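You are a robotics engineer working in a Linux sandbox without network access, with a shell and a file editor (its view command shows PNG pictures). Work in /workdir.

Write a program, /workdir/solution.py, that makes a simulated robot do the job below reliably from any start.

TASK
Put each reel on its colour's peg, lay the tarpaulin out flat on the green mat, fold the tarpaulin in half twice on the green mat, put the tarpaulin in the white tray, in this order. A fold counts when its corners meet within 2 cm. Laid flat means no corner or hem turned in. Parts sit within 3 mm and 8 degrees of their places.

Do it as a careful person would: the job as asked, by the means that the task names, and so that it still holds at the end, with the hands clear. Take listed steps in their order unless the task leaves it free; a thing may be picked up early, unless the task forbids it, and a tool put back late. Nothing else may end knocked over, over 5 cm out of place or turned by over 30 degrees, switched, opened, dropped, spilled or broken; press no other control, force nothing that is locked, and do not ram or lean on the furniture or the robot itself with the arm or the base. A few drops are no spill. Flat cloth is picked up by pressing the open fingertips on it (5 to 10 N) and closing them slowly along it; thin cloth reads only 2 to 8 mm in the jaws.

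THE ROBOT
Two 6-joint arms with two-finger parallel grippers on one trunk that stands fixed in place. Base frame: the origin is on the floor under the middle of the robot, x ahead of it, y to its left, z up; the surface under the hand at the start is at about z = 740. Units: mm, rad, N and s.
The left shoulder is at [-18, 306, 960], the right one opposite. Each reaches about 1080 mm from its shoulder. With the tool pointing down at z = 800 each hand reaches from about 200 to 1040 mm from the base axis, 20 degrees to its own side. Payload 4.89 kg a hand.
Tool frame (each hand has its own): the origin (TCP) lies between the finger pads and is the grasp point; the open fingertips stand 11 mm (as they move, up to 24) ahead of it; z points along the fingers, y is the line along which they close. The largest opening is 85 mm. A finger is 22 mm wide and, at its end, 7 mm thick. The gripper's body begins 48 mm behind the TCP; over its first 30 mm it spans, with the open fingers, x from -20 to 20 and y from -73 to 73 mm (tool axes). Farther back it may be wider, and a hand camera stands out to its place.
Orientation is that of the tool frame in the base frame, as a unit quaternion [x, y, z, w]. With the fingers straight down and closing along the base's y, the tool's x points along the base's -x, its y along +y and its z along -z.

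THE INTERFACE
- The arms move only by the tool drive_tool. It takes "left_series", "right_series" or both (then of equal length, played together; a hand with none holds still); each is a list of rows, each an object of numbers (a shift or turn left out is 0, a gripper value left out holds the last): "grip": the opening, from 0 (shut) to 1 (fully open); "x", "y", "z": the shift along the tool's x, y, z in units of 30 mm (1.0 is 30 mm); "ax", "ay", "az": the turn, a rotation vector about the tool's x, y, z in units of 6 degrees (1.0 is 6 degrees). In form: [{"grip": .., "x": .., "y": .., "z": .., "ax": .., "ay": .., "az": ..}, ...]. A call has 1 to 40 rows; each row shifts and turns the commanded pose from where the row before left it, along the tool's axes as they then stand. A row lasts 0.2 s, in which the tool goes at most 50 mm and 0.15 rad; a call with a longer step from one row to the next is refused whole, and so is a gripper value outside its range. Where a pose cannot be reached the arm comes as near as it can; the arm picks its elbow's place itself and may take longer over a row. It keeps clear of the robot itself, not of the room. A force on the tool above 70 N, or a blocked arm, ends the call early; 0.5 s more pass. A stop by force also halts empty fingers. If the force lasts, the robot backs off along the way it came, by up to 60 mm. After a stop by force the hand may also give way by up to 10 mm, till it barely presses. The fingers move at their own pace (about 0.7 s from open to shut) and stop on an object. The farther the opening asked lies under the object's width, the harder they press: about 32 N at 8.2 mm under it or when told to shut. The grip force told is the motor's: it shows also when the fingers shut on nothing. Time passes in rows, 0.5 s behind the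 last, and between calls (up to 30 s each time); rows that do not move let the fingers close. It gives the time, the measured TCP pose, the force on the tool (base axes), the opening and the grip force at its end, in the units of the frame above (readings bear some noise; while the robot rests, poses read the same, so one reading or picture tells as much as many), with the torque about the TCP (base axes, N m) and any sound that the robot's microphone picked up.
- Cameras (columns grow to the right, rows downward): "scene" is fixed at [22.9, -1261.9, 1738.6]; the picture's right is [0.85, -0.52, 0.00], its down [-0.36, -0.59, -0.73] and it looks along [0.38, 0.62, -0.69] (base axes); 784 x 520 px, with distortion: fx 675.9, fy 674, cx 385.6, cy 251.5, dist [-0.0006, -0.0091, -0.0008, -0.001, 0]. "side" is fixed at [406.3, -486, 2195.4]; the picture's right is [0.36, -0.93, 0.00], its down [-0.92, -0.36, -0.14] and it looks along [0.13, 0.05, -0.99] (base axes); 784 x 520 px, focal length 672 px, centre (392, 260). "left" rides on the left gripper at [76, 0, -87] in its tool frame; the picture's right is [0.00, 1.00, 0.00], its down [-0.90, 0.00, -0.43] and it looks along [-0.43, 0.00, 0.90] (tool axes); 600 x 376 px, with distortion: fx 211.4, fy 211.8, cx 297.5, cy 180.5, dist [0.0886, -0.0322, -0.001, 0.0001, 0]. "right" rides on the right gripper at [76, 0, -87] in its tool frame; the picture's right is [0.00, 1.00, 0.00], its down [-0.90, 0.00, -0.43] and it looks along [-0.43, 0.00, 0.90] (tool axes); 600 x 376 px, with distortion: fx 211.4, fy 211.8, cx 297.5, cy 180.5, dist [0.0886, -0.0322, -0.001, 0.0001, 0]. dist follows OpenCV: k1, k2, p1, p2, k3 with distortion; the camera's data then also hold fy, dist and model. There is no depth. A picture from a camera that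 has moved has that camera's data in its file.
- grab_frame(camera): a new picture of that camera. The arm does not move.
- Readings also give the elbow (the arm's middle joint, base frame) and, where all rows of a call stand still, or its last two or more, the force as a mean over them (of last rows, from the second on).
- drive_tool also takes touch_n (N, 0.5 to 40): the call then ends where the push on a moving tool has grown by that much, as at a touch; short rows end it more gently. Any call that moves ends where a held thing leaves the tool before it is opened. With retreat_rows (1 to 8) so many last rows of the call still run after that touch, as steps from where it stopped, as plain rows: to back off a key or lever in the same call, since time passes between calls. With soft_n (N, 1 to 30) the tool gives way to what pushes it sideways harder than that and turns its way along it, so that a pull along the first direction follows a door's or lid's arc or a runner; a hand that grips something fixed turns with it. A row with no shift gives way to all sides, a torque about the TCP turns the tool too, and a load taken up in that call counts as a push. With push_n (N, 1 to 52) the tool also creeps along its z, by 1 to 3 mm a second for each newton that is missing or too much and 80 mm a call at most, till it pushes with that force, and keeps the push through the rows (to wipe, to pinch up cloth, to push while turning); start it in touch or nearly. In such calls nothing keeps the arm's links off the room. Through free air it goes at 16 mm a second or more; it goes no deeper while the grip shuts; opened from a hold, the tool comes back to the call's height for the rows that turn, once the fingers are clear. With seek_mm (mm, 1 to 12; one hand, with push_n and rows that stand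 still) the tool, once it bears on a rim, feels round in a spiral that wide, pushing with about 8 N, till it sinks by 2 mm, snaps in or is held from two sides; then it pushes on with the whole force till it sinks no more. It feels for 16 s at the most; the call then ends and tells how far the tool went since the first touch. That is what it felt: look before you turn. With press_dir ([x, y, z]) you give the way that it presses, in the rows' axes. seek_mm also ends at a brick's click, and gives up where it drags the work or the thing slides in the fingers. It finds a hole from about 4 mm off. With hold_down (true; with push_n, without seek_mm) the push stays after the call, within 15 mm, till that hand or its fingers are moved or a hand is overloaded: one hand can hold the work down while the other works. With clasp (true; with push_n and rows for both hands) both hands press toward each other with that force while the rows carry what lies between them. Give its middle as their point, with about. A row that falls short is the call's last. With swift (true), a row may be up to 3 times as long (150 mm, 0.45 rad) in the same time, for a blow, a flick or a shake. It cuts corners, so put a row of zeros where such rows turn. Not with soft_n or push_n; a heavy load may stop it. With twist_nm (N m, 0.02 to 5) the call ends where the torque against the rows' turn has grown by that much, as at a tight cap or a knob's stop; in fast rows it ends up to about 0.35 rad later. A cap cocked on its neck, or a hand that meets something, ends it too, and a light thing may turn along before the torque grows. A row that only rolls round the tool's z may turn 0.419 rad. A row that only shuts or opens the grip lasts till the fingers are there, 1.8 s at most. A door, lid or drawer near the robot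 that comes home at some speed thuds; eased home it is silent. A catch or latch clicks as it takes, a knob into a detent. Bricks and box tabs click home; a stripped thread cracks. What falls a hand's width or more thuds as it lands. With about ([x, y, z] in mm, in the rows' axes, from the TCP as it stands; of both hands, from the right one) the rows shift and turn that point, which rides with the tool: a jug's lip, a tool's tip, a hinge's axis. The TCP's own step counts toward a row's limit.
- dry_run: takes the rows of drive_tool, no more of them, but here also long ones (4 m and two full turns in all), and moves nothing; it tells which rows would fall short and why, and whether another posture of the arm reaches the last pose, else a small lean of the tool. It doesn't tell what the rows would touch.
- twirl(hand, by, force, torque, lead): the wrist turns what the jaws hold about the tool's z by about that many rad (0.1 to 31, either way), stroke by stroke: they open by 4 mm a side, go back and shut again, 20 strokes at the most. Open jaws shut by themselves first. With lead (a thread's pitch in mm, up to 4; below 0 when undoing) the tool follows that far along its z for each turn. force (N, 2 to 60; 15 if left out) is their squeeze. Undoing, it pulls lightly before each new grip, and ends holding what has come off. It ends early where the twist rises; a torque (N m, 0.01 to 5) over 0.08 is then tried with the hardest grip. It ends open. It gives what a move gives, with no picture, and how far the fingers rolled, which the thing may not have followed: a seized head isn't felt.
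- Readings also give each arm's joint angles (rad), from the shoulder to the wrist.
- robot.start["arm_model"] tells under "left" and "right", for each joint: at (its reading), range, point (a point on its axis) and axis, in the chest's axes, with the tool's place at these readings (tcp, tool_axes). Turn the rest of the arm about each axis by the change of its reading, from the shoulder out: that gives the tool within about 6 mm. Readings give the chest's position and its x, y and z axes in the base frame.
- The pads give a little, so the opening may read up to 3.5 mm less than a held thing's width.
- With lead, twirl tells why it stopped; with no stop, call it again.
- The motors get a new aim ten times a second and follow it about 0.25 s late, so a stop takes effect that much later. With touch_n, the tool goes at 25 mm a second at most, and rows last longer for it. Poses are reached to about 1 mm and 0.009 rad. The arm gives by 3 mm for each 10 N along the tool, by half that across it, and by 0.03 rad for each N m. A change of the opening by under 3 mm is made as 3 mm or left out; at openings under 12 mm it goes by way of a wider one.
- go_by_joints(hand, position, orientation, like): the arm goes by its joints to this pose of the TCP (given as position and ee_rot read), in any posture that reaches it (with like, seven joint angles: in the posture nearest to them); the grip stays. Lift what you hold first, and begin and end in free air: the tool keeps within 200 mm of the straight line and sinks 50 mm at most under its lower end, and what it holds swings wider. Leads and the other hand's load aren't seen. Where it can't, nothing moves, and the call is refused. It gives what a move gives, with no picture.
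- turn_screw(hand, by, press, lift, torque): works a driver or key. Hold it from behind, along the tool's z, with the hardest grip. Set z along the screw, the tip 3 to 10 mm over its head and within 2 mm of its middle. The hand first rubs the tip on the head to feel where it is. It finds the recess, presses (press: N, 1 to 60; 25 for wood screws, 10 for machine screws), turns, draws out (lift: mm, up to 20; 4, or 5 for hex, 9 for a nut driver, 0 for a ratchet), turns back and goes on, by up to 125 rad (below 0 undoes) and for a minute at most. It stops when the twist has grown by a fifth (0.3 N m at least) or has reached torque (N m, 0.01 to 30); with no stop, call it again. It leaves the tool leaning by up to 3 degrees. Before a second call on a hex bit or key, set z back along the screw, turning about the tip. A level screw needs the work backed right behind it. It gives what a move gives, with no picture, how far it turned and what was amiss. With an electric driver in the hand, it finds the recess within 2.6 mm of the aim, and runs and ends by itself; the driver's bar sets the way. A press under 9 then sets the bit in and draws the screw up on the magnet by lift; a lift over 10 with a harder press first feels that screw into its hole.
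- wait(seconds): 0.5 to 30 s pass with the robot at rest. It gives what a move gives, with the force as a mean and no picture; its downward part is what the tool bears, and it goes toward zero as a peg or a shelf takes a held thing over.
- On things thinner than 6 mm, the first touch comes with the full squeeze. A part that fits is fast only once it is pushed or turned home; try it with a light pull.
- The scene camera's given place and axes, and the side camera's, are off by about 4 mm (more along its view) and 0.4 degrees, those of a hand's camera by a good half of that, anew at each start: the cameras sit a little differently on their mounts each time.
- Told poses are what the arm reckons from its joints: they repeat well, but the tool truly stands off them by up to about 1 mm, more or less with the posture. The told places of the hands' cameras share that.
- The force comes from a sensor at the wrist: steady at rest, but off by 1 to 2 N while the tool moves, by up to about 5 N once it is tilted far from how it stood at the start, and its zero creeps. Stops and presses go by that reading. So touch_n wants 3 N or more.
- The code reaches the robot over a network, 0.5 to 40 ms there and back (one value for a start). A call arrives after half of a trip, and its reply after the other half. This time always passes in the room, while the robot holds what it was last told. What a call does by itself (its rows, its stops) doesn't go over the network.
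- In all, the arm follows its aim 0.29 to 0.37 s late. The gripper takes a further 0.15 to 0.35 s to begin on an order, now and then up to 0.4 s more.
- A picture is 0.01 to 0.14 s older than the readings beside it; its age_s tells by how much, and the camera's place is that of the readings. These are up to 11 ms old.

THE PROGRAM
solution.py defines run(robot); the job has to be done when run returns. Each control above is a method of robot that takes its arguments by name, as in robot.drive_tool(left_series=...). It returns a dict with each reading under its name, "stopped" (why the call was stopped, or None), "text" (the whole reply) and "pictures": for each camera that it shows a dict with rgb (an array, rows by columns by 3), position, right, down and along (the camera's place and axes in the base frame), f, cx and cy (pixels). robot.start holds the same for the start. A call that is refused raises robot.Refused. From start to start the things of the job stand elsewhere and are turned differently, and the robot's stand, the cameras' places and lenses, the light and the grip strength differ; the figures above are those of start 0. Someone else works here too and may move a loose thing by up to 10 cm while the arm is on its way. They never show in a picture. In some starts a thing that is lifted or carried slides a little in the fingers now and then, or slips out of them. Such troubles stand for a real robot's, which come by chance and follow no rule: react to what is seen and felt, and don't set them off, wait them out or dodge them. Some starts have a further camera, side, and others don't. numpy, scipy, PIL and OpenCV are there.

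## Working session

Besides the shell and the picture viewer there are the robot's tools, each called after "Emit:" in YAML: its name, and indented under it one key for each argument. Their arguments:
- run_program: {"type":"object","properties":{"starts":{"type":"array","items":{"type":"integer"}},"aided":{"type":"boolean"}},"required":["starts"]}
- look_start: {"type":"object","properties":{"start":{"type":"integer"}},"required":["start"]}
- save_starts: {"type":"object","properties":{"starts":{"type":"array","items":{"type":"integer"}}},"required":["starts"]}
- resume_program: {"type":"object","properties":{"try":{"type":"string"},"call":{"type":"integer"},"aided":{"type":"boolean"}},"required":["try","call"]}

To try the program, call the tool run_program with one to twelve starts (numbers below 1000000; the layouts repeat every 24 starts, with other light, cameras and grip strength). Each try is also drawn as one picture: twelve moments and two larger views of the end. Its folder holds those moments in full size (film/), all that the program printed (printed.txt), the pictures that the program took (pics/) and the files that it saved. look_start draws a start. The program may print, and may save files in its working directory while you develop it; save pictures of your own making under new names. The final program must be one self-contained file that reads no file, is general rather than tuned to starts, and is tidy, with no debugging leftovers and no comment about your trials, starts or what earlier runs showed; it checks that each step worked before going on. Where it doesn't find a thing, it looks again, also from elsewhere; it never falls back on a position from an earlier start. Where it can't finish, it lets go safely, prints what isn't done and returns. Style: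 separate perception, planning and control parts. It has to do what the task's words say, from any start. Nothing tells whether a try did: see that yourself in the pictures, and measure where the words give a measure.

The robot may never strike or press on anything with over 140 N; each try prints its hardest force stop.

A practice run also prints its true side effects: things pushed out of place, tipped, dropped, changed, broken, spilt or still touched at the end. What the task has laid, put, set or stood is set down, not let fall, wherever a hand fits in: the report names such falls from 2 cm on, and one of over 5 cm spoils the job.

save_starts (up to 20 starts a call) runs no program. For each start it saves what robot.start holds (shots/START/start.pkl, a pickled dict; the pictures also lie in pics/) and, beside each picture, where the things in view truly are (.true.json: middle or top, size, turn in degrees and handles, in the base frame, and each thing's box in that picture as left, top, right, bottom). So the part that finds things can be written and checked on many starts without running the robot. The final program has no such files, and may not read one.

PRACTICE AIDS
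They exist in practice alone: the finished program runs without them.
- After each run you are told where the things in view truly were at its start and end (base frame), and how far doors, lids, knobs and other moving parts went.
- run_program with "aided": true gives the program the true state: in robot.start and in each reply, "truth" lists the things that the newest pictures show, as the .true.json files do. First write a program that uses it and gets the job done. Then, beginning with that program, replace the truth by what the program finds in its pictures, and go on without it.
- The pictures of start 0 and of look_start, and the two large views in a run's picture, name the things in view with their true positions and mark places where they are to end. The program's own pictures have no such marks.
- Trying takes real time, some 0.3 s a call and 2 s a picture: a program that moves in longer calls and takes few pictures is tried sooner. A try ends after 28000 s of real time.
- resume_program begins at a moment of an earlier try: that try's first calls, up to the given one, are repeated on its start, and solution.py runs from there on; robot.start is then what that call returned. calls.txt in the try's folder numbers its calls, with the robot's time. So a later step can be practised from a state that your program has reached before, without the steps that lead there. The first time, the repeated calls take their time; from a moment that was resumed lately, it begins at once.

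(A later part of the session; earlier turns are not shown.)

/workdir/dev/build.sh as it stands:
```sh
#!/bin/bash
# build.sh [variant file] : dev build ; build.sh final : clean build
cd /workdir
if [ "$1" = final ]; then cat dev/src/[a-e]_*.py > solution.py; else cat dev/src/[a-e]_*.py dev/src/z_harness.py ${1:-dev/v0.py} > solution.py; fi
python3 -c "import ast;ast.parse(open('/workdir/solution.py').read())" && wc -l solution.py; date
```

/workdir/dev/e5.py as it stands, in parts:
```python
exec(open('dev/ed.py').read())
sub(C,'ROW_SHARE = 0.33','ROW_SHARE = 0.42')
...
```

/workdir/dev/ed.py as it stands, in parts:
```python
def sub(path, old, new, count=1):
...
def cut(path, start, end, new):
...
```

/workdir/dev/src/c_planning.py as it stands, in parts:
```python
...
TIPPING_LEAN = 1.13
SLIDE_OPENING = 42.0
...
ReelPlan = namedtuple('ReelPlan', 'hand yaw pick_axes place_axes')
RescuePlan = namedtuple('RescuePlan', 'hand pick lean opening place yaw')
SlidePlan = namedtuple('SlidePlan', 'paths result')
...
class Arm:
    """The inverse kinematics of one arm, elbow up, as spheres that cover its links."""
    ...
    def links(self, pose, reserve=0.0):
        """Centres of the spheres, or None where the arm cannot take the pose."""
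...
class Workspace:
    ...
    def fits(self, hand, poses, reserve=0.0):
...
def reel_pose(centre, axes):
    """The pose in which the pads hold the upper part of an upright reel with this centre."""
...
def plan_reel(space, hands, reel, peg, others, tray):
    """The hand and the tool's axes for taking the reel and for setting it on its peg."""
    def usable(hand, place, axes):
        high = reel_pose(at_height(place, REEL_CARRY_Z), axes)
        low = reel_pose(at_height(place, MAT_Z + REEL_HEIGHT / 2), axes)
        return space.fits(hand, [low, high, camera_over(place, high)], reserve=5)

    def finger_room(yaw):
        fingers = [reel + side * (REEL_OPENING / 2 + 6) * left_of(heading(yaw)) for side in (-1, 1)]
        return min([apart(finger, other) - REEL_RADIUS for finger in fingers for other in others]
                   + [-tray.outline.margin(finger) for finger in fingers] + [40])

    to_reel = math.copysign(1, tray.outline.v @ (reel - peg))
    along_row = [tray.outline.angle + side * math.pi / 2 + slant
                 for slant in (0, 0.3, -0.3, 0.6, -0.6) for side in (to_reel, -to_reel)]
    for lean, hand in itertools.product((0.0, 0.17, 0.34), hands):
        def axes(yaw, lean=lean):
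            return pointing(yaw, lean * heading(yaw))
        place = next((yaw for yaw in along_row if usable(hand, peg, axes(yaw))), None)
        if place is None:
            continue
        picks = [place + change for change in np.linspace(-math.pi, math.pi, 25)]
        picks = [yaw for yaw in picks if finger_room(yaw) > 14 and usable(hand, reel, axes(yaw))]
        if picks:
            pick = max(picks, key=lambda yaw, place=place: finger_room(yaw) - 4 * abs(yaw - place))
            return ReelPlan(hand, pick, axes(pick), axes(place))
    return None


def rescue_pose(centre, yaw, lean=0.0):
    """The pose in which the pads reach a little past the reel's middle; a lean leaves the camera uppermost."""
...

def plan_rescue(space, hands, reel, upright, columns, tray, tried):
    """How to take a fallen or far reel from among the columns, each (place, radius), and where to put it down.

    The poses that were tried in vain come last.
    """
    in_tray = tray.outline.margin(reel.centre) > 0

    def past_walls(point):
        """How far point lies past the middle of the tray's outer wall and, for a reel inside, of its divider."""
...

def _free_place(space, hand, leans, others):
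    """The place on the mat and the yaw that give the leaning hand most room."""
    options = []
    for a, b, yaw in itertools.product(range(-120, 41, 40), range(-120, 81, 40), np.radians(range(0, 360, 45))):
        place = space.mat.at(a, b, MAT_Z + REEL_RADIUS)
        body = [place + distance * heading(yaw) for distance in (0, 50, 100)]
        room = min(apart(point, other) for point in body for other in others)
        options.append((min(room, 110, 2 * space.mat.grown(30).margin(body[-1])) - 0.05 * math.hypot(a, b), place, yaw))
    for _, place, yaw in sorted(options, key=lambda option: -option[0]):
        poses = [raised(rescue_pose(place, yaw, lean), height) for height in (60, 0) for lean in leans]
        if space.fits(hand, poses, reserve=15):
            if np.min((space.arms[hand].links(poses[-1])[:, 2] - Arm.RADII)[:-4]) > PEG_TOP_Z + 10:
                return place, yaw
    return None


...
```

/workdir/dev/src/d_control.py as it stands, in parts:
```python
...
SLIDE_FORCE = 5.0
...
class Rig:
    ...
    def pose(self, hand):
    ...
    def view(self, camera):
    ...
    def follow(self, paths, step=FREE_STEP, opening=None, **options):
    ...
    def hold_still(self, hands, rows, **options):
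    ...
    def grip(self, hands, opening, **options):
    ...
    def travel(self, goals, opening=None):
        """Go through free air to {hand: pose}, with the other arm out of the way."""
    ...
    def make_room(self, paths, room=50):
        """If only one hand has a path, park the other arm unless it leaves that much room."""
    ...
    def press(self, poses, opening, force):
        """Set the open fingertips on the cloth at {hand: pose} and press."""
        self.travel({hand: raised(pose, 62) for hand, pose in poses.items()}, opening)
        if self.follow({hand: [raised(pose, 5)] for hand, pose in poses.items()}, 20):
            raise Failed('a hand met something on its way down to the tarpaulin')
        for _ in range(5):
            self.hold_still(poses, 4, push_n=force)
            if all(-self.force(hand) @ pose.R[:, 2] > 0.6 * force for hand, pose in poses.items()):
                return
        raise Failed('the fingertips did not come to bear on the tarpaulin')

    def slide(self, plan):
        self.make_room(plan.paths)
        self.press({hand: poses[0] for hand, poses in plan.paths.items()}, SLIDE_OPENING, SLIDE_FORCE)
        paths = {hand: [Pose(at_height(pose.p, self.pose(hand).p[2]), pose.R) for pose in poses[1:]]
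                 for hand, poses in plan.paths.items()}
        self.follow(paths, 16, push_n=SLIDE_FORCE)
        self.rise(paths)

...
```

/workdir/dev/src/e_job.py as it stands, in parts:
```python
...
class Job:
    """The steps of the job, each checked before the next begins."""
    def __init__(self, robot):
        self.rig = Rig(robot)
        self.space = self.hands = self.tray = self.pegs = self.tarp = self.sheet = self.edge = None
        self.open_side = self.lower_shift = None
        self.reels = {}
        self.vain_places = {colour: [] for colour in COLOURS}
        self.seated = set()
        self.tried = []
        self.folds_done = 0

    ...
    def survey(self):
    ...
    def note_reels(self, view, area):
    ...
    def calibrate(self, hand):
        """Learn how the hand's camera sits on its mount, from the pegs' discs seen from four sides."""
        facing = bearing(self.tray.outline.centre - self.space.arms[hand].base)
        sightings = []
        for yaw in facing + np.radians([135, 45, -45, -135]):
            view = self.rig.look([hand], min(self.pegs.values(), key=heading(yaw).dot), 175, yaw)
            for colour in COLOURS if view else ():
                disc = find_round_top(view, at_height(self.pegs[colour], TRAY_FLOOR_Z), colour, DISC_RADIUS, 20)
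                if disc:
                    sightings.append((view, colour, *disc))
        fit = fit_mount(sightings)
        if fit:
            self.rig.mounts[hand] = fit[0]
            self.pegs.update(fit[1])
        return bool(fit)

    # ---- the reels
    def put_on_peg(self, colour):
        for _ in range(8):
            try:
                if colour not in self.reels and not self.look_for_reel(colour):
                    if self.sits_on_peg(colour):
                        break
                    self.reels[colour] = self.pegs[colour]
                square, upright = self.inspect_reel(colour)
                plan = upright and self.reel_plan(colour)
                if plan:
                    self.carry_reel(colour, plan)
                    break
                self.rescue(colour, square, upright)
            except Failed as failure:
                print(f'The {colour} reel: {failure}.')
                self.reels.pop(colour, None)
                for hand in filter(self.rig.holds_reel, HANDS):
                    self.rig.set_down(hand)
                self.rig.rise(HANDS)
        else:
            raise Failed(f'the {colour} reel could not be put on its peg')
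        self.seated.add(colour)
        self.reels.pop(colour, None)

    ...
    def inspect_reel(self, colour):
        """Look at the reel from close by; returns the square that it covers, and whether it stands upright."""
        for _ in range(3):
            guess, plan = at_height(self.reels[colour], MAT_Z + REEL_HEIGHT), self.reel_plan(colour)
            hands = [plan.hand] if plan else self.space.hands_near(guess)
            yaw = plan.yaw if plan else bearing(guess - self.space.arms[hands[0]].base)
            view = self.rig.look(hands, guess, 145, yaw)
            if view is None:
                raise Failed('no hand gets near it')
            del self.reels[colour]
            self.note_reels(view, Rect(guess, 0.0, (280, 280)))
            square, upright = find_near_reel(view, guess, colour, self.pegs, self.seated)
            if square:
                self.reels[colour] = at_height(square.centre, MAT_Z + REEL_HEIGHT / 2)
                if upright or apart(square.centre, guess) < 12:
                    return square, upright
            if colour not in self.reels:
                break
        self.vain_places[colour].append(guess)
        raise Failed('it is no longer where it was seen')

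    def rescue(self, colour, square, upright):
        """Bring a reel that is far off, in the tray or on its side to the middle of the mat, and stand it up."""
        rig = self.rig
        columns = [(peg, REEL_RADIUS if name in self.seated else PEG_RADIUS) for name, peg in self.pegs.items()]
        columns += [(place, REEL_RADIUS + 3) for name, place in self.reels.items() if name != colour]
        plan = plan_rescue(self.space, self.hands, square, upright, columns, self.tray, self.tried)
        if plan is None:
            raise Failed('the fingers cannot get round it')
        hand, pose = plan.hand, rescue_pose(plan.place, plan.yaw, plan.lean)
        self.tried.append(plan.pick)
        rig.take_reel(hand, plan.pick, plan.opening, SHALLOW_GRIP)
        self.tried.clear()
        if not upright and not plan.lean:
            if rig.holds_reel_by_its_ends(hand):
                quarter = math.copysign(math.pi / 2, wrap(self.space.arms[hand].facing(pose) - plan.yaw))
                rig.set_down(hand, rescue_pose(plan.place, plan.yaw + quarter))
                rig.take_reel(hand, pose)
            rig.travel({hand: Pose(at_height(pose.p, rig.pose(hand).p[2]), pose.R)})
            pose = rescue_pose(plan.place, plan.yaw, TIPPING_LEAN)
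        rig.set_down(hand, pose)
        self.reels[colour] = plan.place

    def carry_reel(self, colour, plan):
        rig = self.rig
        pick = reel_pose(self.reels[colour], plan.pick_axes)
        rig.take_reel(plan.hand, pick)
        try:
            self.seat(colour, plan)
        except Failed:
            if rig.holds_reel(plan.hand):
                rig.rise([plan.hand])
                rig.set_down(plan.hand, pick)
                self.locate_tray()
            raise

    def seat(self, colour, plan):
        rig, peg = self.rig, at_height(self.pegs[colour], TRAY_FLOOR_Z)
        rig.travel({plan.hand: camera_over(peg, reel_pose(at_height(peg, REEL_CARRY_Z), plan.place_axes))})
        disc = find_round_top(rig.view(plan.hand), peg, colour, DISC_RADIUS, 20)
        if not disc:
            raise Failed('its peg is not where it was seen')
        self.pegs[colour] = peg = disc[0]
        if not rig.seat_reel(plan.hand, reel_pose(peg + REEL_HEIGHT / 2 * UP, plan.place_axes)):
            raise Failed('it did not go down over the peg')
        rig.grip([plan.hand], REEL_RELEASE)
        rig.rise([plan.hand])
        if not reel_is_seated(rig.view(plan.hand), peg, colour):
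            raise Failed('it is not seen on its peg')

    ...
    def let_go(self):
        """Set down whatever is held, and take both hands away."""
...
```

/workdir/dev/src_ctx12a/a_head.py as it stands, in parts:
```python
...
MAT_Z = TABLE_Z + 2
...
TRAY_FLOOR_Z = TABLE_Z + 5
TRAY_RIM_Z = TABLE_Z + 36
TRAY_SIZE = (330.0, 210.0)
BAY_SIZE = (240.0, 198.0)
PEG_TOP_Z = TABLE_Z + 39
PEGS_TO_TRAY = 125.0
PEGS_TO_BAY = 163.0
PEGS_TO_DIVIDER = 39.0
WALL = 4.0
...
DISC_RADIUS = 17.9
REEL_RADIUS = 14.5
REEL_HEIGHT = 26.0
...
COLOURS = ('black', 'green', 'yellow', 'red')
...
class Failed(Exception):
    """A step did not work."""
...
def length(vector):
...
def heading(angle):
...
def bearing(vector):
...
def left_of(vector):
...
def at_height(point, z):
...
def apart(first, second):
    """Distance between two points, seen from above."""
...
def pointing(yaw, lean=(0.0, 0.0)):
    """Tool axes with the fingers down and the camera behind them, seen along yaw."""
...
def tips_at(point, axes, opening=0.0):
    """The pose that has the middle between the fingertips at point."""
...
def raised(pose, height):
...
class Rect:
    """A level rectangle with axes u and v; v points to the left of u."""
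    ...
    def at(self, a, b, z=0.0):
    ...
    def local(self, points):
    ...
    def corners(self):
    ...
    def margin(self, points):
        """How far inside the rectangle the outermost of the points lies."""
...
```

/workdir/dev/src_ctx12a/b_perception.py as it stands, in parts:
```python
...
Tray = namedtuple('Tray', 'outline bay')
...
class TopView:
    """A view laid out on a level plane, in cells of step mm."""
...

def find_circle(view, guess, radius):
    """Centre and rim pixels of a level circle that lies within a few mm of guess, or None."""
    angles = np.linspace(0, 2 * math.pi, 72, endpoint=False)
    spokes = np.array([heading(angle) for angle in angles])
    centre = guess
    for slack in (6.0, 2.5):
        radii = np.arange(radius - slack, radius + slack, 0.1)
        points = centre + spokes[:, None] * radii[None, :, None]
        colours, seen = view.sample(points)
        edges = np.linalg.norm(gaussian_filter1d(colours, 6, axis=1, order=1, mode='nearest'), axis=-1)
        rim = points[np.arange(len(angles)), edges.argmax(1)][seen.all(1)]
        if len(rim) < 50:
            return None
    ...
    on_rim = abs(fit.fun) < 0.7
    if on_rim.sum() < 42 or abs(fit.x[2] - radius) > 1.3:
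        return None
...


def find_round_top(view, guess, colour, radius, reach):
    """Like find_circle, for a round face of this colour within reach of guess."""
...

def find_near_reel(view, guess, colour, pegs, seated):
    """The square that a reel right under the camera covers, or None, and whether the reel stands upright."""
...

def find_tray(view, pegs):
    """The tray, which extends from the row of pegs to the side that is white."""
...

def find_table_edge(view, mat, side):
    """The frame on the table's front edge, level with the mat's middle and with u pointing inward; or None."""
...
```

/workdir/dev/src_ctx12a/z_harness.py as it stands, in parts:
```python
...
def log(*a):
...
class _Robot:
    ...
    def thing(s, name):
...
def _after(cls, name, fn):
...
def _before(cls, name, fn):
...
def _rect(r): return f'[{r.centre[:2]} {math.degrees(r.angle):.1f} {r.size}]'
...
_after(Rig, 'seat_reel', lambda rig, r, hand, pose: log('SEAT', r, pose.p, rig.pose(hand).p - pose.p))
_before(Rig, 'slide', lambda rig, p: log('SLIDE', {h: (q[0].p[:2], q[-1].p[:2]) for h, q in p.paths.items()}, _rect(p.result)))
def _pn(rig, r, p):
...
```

```bash
cd /workdir; cat > /tmp/e.py <<'E'
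exec(open('dev/ed.py').read())
# perception
sub(B,'''def find_circle(view, guess, radius):
    """Centre and rim pixels of a level circle that lies within a few mm of guess, or None."""
''','''def find_circle(view, guess, radius):
    """Centre and rim pixels of a level circle that lies within a few mm of guess, or None.

    More of a reel's rim has to show than of a disc's, for a reel on its side looks nearly round too.
    """
''')
sub(B,'''    if on_rim.sum() < 42 or abs''','''    if on_rim.sum() < (53 if radius == REEL_RADIUS else 42) or abs''')
sub(B,'''def find_near_reel(''','''def find_near_pegs(view, pegs, seated):
    """Exact places of those of the pegs whose disc, or seated reel, shows from close by."""
    found = {}
    for colour, peg in pegs.items():
        height, radius = (REEL_HEIGHT, REEL_RADIUS) if colour in seated else (0.0, DISC_RADIUS)
        top = find_round_top(view, at_height(peg, TRAY_FLOOR_Z + height), colour, radius, 20)
        if top:
            found[colour] = at_height(top[0], TRAY_FLOOR_Z)
    return found


def find_near_reel(''')
cut(B,'def find_tray(view, pegs):','def find_table_edge(','''def tray_beside(pegs, side):
    """The tray that extends from the row of pegs to this side."""
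    places = np.array([at_height(place, 0.0) for place in pegs.values()])
    middle = places.mean(0)
    way = left_of(np.linalg.svd(places - middle)[2][0])
    way *= math.copysign(1, way @ side)
    return Tray(Rect(middle + PEGS_TO_TRAY * way, bearing(way), TRAY_SIZE),
                Rect(middle + PEGS_TO_BAY * way, bearing(way), BAY_SIZE))


def find_tray(view, pegs):
    """The tray, on that side of the row of pegs which is white; or None."""
    def whiteness(tray):
        top = TopView(view, Rect(tray.outline.at(-25, 0), tray.outline.angle, (80, 140)), TRAY_FLOOR_Z, 4.0)
        return np.median(top.rgb[top.seen].min(-1)) if top.seen.any() else 0.0

    across = left_of(pegs[COLOURS[0]] - pegs[COLOURS[1]])
    tray = max((tray_beside(pegs, side) for side in (across, -across)), key=whiteness)
    return tray if whiteness(tray) >= 1.55 else None


''')
# planning
sub(C,"RescuePlan = namedtuple('RescuePlan', 'hand pick lean opening place yaw')","RescuePlan = namedtuple('RescuePlan', 'hand pick lean opening room place yaw')")
cut(C,'def plan_rescue(','def _free_place(','''def past_walls(tray, reel, point):
    """How far point lies past the middle of the tray's outer wall and, for a reel inside, of its divider."""
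    distances = [tray.outline.margin(point) - WALL / 2, tray.outline.local(point)[0] + PEGS_TO_TRAY - PEGS_TO_DIVIDER]
    return np.array(distances if tray.outline.margin(reel.centre) > 0 else distances[:1])


def finger_room(tray, reel, columns, centre, yaw, opening):
    """The room between fingers that come down around centre and the walls or the columns, each (place, radius)."""
    reel_past = past_walls(tray, reel, reel.centre)
    rooms = [8]
    for side in (-1, 1):
        finger = Rect(centre + side * (opening / 2 + 4) * left_of(heading(yaw)), yaw, (22, 8))
        sides = np.sign(np.where(abs(reel_past) < 8, past_walls(tray, reel, finger.centre), reel_past))
        rooms += [np.min(past_walls(tray, reel, corner) * sides) - WALL / 2 for corner in finger.corners()]
        rooms += [length(np.maximum(abs(finger.local(place)) - finger.size / 2, 0)) - radius
                  for place, radius in columns]
    return min(rooms)


def plan_rescue(space, hands, reel, upright, columns, tray, tried):
    """How to take a fallen or far reel from among the columns, and where to put it down.

    The poses that were tried in vain come last.
    """
    z = (TRAY_FLOOR_Z if tray.outline.margin(reel.centre) > 0 else MAT_Z) + REEL_RADIUS
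    yaws = reel.angle + np.linspace(0, 2 * math.pi, 24 if upright else 4, endpoint=False)
    picks = []
    for yaw, shift, opening in itertools.product(yaws, np.linspace(-1, 1, 7) * (7 if upright else 9), (44.0, 35.0)):
        centre = at_height(reel.centre + shift * heading(yaw), z)
        room = finger_room(tray, reel, columns, centre, yaw, opening)
        repeats = sum(apart(pose.p, centre) < 5 and abs(pose.R[:, 1] @ heading(yaw)) < 0.4 for pose in tried)
        if room > -5:
            picks.append((room - 0.2 * abs(shift) + 0.05 * opening - 4 * repeats, centre, yaw, opening, room))
    picks.sort(key=lambda option: -option[0])
    for lean, (_, centre, yaw, opening, room), hand in itertools.product((0, 0.3, -0.3, 0.6, 0.9), picks, hands):
        pick = rescue_pose(centre, yaw, lean)
        if space.fits(hand, [pick, raised(pick, 60)], reserve=5):
            leans = [lean] if upright or lean else [0, TIPPING_LEAN]
            place = _free_place(space, hand, leans, [place for place, _ in columns])
            if place:
                return RescuePlan(hand, pick, lean, opening, room, *place)
    return None


def plan_nudge(space, hands, reel, columns, tray):
    """Shut fingertips press on a hemmed-in reel and draw it along the tray's walls, the way that is most open."""
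    def openness(angle):
        points = [reel.centre + way * heading(angle) for way in (8, 16, 24, 32)]
        return sum(min(REEL_RADIUS, *(abs(past_walls(tray, reel, point)) - WALL / 2),
                       *(apart(point, place) - radius for place, radius in columns)) for point in points)

    angle = max(tray.outline.angle + np.arange(4) * math.pi / 2, key=openness)
    points = [at_height(reel.centre + way * heading(angle), TRAY_RIM_Z + 14) for way in (2, 21)]
    for lean, hand, yaw in itertools.product((0, 0.25, 0.5), hands, (angle, angle + math.pi)):
        axes = pointing(yaw, lean * heading(bearing(reel.centre - space.arms[hand].base)))
        poses = [tips_at(point - 16 * math.tan(lean) * at_height(axes[:, 2], 0.0), axes) for point in points]
        if space.fits(hand, poses + [raised(poses[0], 62)], reserve=5):
            return SlidePlan({hand: poses}, Rect(np.mean(points, 0), reel.angle, reel.size))
    return None


''')
sub(C,'''    def finger_room(yaw):
        fingers = [reel''','''    def room(yaw):
        fingers = [reel''')
sub(C,"if finger_room(yaw) > 14 and","if room(yaw) > 14 and")
sub(C,"place=place: finger_room(yaw) - 4","place=place: room(yaw) - 4")
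# control
sub(D,'"""Set the open fingertips on the cloth at {hand: pose} and press."""','"""Set the fingertips on what lies at {hand: pose}, and press."""')
sub(D,"'a hand met something on its way down to the tarpaulin'","'a hand met something on its way down'")
sub(D,"'the fingertips did not come to bear on the tarpaulin'","'the fingertips did not come to bear on anything'")
sub(D,'''    def slide(self, plan):
        self.make_room(plan.paths)
        self.press({hand: poses[0] for hand, poses in plan.paths.items()}, SLIDE_OPENING, SLIDE_FORCE)''','''    def slide(self, plan, opening=SLIDE_OPENING):
        self.make_room(plan.paths)
        self.press({hand: poses[0] for hand, poses in plan.paths.items()}, opening, SLIDE_FORCE)''')
# job
sub(E,'''            self.pegs.update(fit[1])
        return bool(fit)
''','''            self.note_pegs(fit[1])
        return bool(fit)

    def note_pegs(self, found):
        """Move the pegs to the places found, and the tray and the other pegs along with them."""
        if found:
            shift = np.mean([place - self.pegs[colour] for colour, place in found.items()], 0)
            self.pegs = {colour: found.get(colour, peg + shift) for colour, peg in self.pegs.items()}
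            self.tray = tray_beside(self.pegs, self.tray.outline.u)
''')
sub(E,"        for _ in range(8):\n            try:","        for _ in range(14):\n            try:")
sub(E,'''            del self.reels[colour]
            self.note_reels(view''','''            if self.tray.outline.margin(guess) > -40:
                others = {name: peg for name, peg in self.pegs.items() if name != colour}
                self.note_pegs(find_near_pegs(view, others, self.seated))
            del self.reels[colour]
            self.note_reels(view''')
sub(E,'''        if plan is None:
            raise Failed('the fingers cannot get round it')
''','''        if (plan is None or plan.room < 0) and self.nudge(colour, square, columns):
            return
        if plan is None:
            raise Failed('the fingers cannot get round it')
''')
sub(E,'''    def carry_reel(self, colour, plan):''','''    def nudge(self, colour, square, columns):
        """Draw a hemmed-in reel to where there is more room, unless that was tried from here; returns whether."""
        plan = plan_nudge(self.space, self.hands, square, columns, self.tray)
        if plan is None or any(apart(place, square.centre) < 4 for place in self.nudged):
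            return False
        self.nudged.append(square.centre)
        self.rig.slide(plan, opening=0.0)
        self.reels[colour] = plan.result.centre
        return True

    def carry_reel(self, colour, plan):''')
sub(E,'''        self.tried = []
''','''        self.tried, self.nudged = [], []
''')
sub(E,"        self.tried.clear()\n","        self.tried, self.nudged = [], []\n")
sub(E,'''        self.pegs[colour] = peg = disc[0]
''','''        peg = disc[0]
        self.note_pegs({colour: peg})
''')
sub(Z,"_before(Rig, 'slide', lambda rig, p: log(","_before(Rig, 'slide', lambda rig, p, opening=0: log(")
E
python3 /tmp/e.py; cat dev/ed.py; grep -n "find_circle\|find_round_top" dev/src/*.py | cut -c1-160
```

```text
def sub(path, old, new, count=1):
    s=open(path).read(); assert old in s, (path, old[:60]); open(path,'w').write(s.replace(old,new,count))
def cut(path, start, end, new):
    s=open(path).read(); i=s.index(start); j=s.index(end,i) if end else len(s); open(path,'w').write(s[:i]+new+s[j:])
A,B,C,D,E,Z=['/workdir/dev/src/'+n for n in ('a_head.py','b_perception.py','c_planning.py','d_control.py','e_job.py','z_harness.py')]
dev/src/b_perception.py:207:def find_circle(view, guess, radius):
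dev/src/b_perception.py:232:def find_round_top(view, guess, colour, radius, reach):
dev/src/b_perception.py:233:    """Like find_circle, for a round face of this colour within reach of guess."""
dev/src/b_perception.py:235:    circles = (find_circle(view, patch.centre, radius) for patch in patches if apart(patch.centre, guess) < reach)
dev/src/b_perception.py:244:        top = find_round_top(view, at_height(peg, TRAY_FLOOR_Z + height), colour, radius, 20)
dev/src/b_perception.py:252:    top = find_round_top(view, guess, colour, REEL_RADIUS, 20)
dev/src/b_perception.py:255:        top = square and find_circle(view, at_height(square.centre, guess[2] + 1), REEL_RADIUS)
dev/src/e_job.py:93:                disc = find_round_top(view, at_height(self.pegs[colour], TRAY_FLOOR_Z), colour, DISC_RADIUS, 20)
dev/src/e_job.py:237:        disc = find_round_top(rig.view(plan.hand), peg, colour, DISC_RADIUS, 20)
```

```bash
cd /workdir; cat > /tmp/e.py <<'E'
exec(open('dev/ed.py').read())
sub(C,"TRAY_RIM_Z + 14) for way in (2, 21)]","TRAY_RIM_Z) for way in (2, 21)]")
sub(C,"tips_at(point - 16 * math.tan(lean) * at_height(axes[:, 2], 0.0), axes)","tips_at(point - 14 * axes[:, 2], axes)")
E
python3 /tmp/e.py; cat > dev/v6.py <<'E'
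def variant(k): return {}
class Dropped(Exception): pass
_rng = np.random.default_rng()
_seat0 = Job.seat
def _seat(job, colour, plan):
    if not job.drops: return _seat0(job, colour, plan)
    job.drops -= 1
    rig = job.rig; hand = plan.hand; T = job.tray.outline
    for _ in range(200):
        a = _rng.choice([-143, -143, -143, 143, -100, -66]); b = _rng.choice([-1, 1]) * _rng.uniform(80, 85)
        if a < -90 and any(apart(T.at(a, b), job.pegs[c]) < 40 for c in job.seated): continue
        lying = _rng.random() < 0.75
        yaw = T.angle + _rng.integers(4) * math.pi / 2
        axes = pointing(yaw, -(1.25 if lying else 0) * heading(yaw))
        pose = reel_pose(T.at(a, b, 808 if lying else 795), axes)
        if job.space.fits(hand, [pose, raised(pose, 60)], 10) and np.min((job.space.arms[hand].links(pose)[:, 2] - Arm.RADII)[:-4]) > PEG_TOP_Z + 5: break
    rig.follow({hand: [raised(rig.pose(hand), 50)]}, 20)
    rig.travel({hand: raised(pose, 60)}); rig.travel({hand: pose})
    rig.grip([hand], 45)
    rig.hold_still([hand], 5); rig.follow({hand: [raised(rig.pose(hand), 70)]}, 20); rig.view('scene')
    t = rig.robot.thing(colour + ' strap reel')
    log('DROP', colour, a, round(b), lying, None if t is None else (T.local(np.array(t['centre'], float)), t['centre'][2]), 'call', rig.robot.n)
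    raise Dropped()
Job.seat = _seat
def experiment(robot):
    job = Job(robot); job.survey()
    for colour in COLOURS:
        job.drops = 1
        while True:
            try:
                job.put_on_peg(colour); log('ONPEG', colour); break
            except Dropped:
                job.reels.pop(colour, None)
            except Failed as f:
                log('GAVEUP', colour, f); job.reels.pop(colour, None); break
    job.let_go()
_after(Job, 'sits_on_peg', lambda j, r, c: log('SITS', c, r))
def _nd(j, r, c, sq, cols):
    t = j.rig.robot.thing(c + ' strap reel'); tt = j.rig.robot.thing('white tray')
    log('NUDGE', c, r, j.tray.outline.local(sq.centre), 'tray', _rect(j.tray.outline), tt and tt.get('centre', tt.get('top')))
_after(Job, 'nudge', _nd)
_before(Job, 'rescue', lambda j, c, sq, up: log('LOCAL', c, j.tray.outline.local(sq.centre), round(math.degrees(sq.angle - j.tray.outline.angle)), up, (j.rig.robot.thing(c + ' strap reel') or {}).get('centre')))
E
dev/build.sh dev/v6.py
```

```text
2072 solution.py
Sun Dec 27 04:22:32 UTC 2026
```

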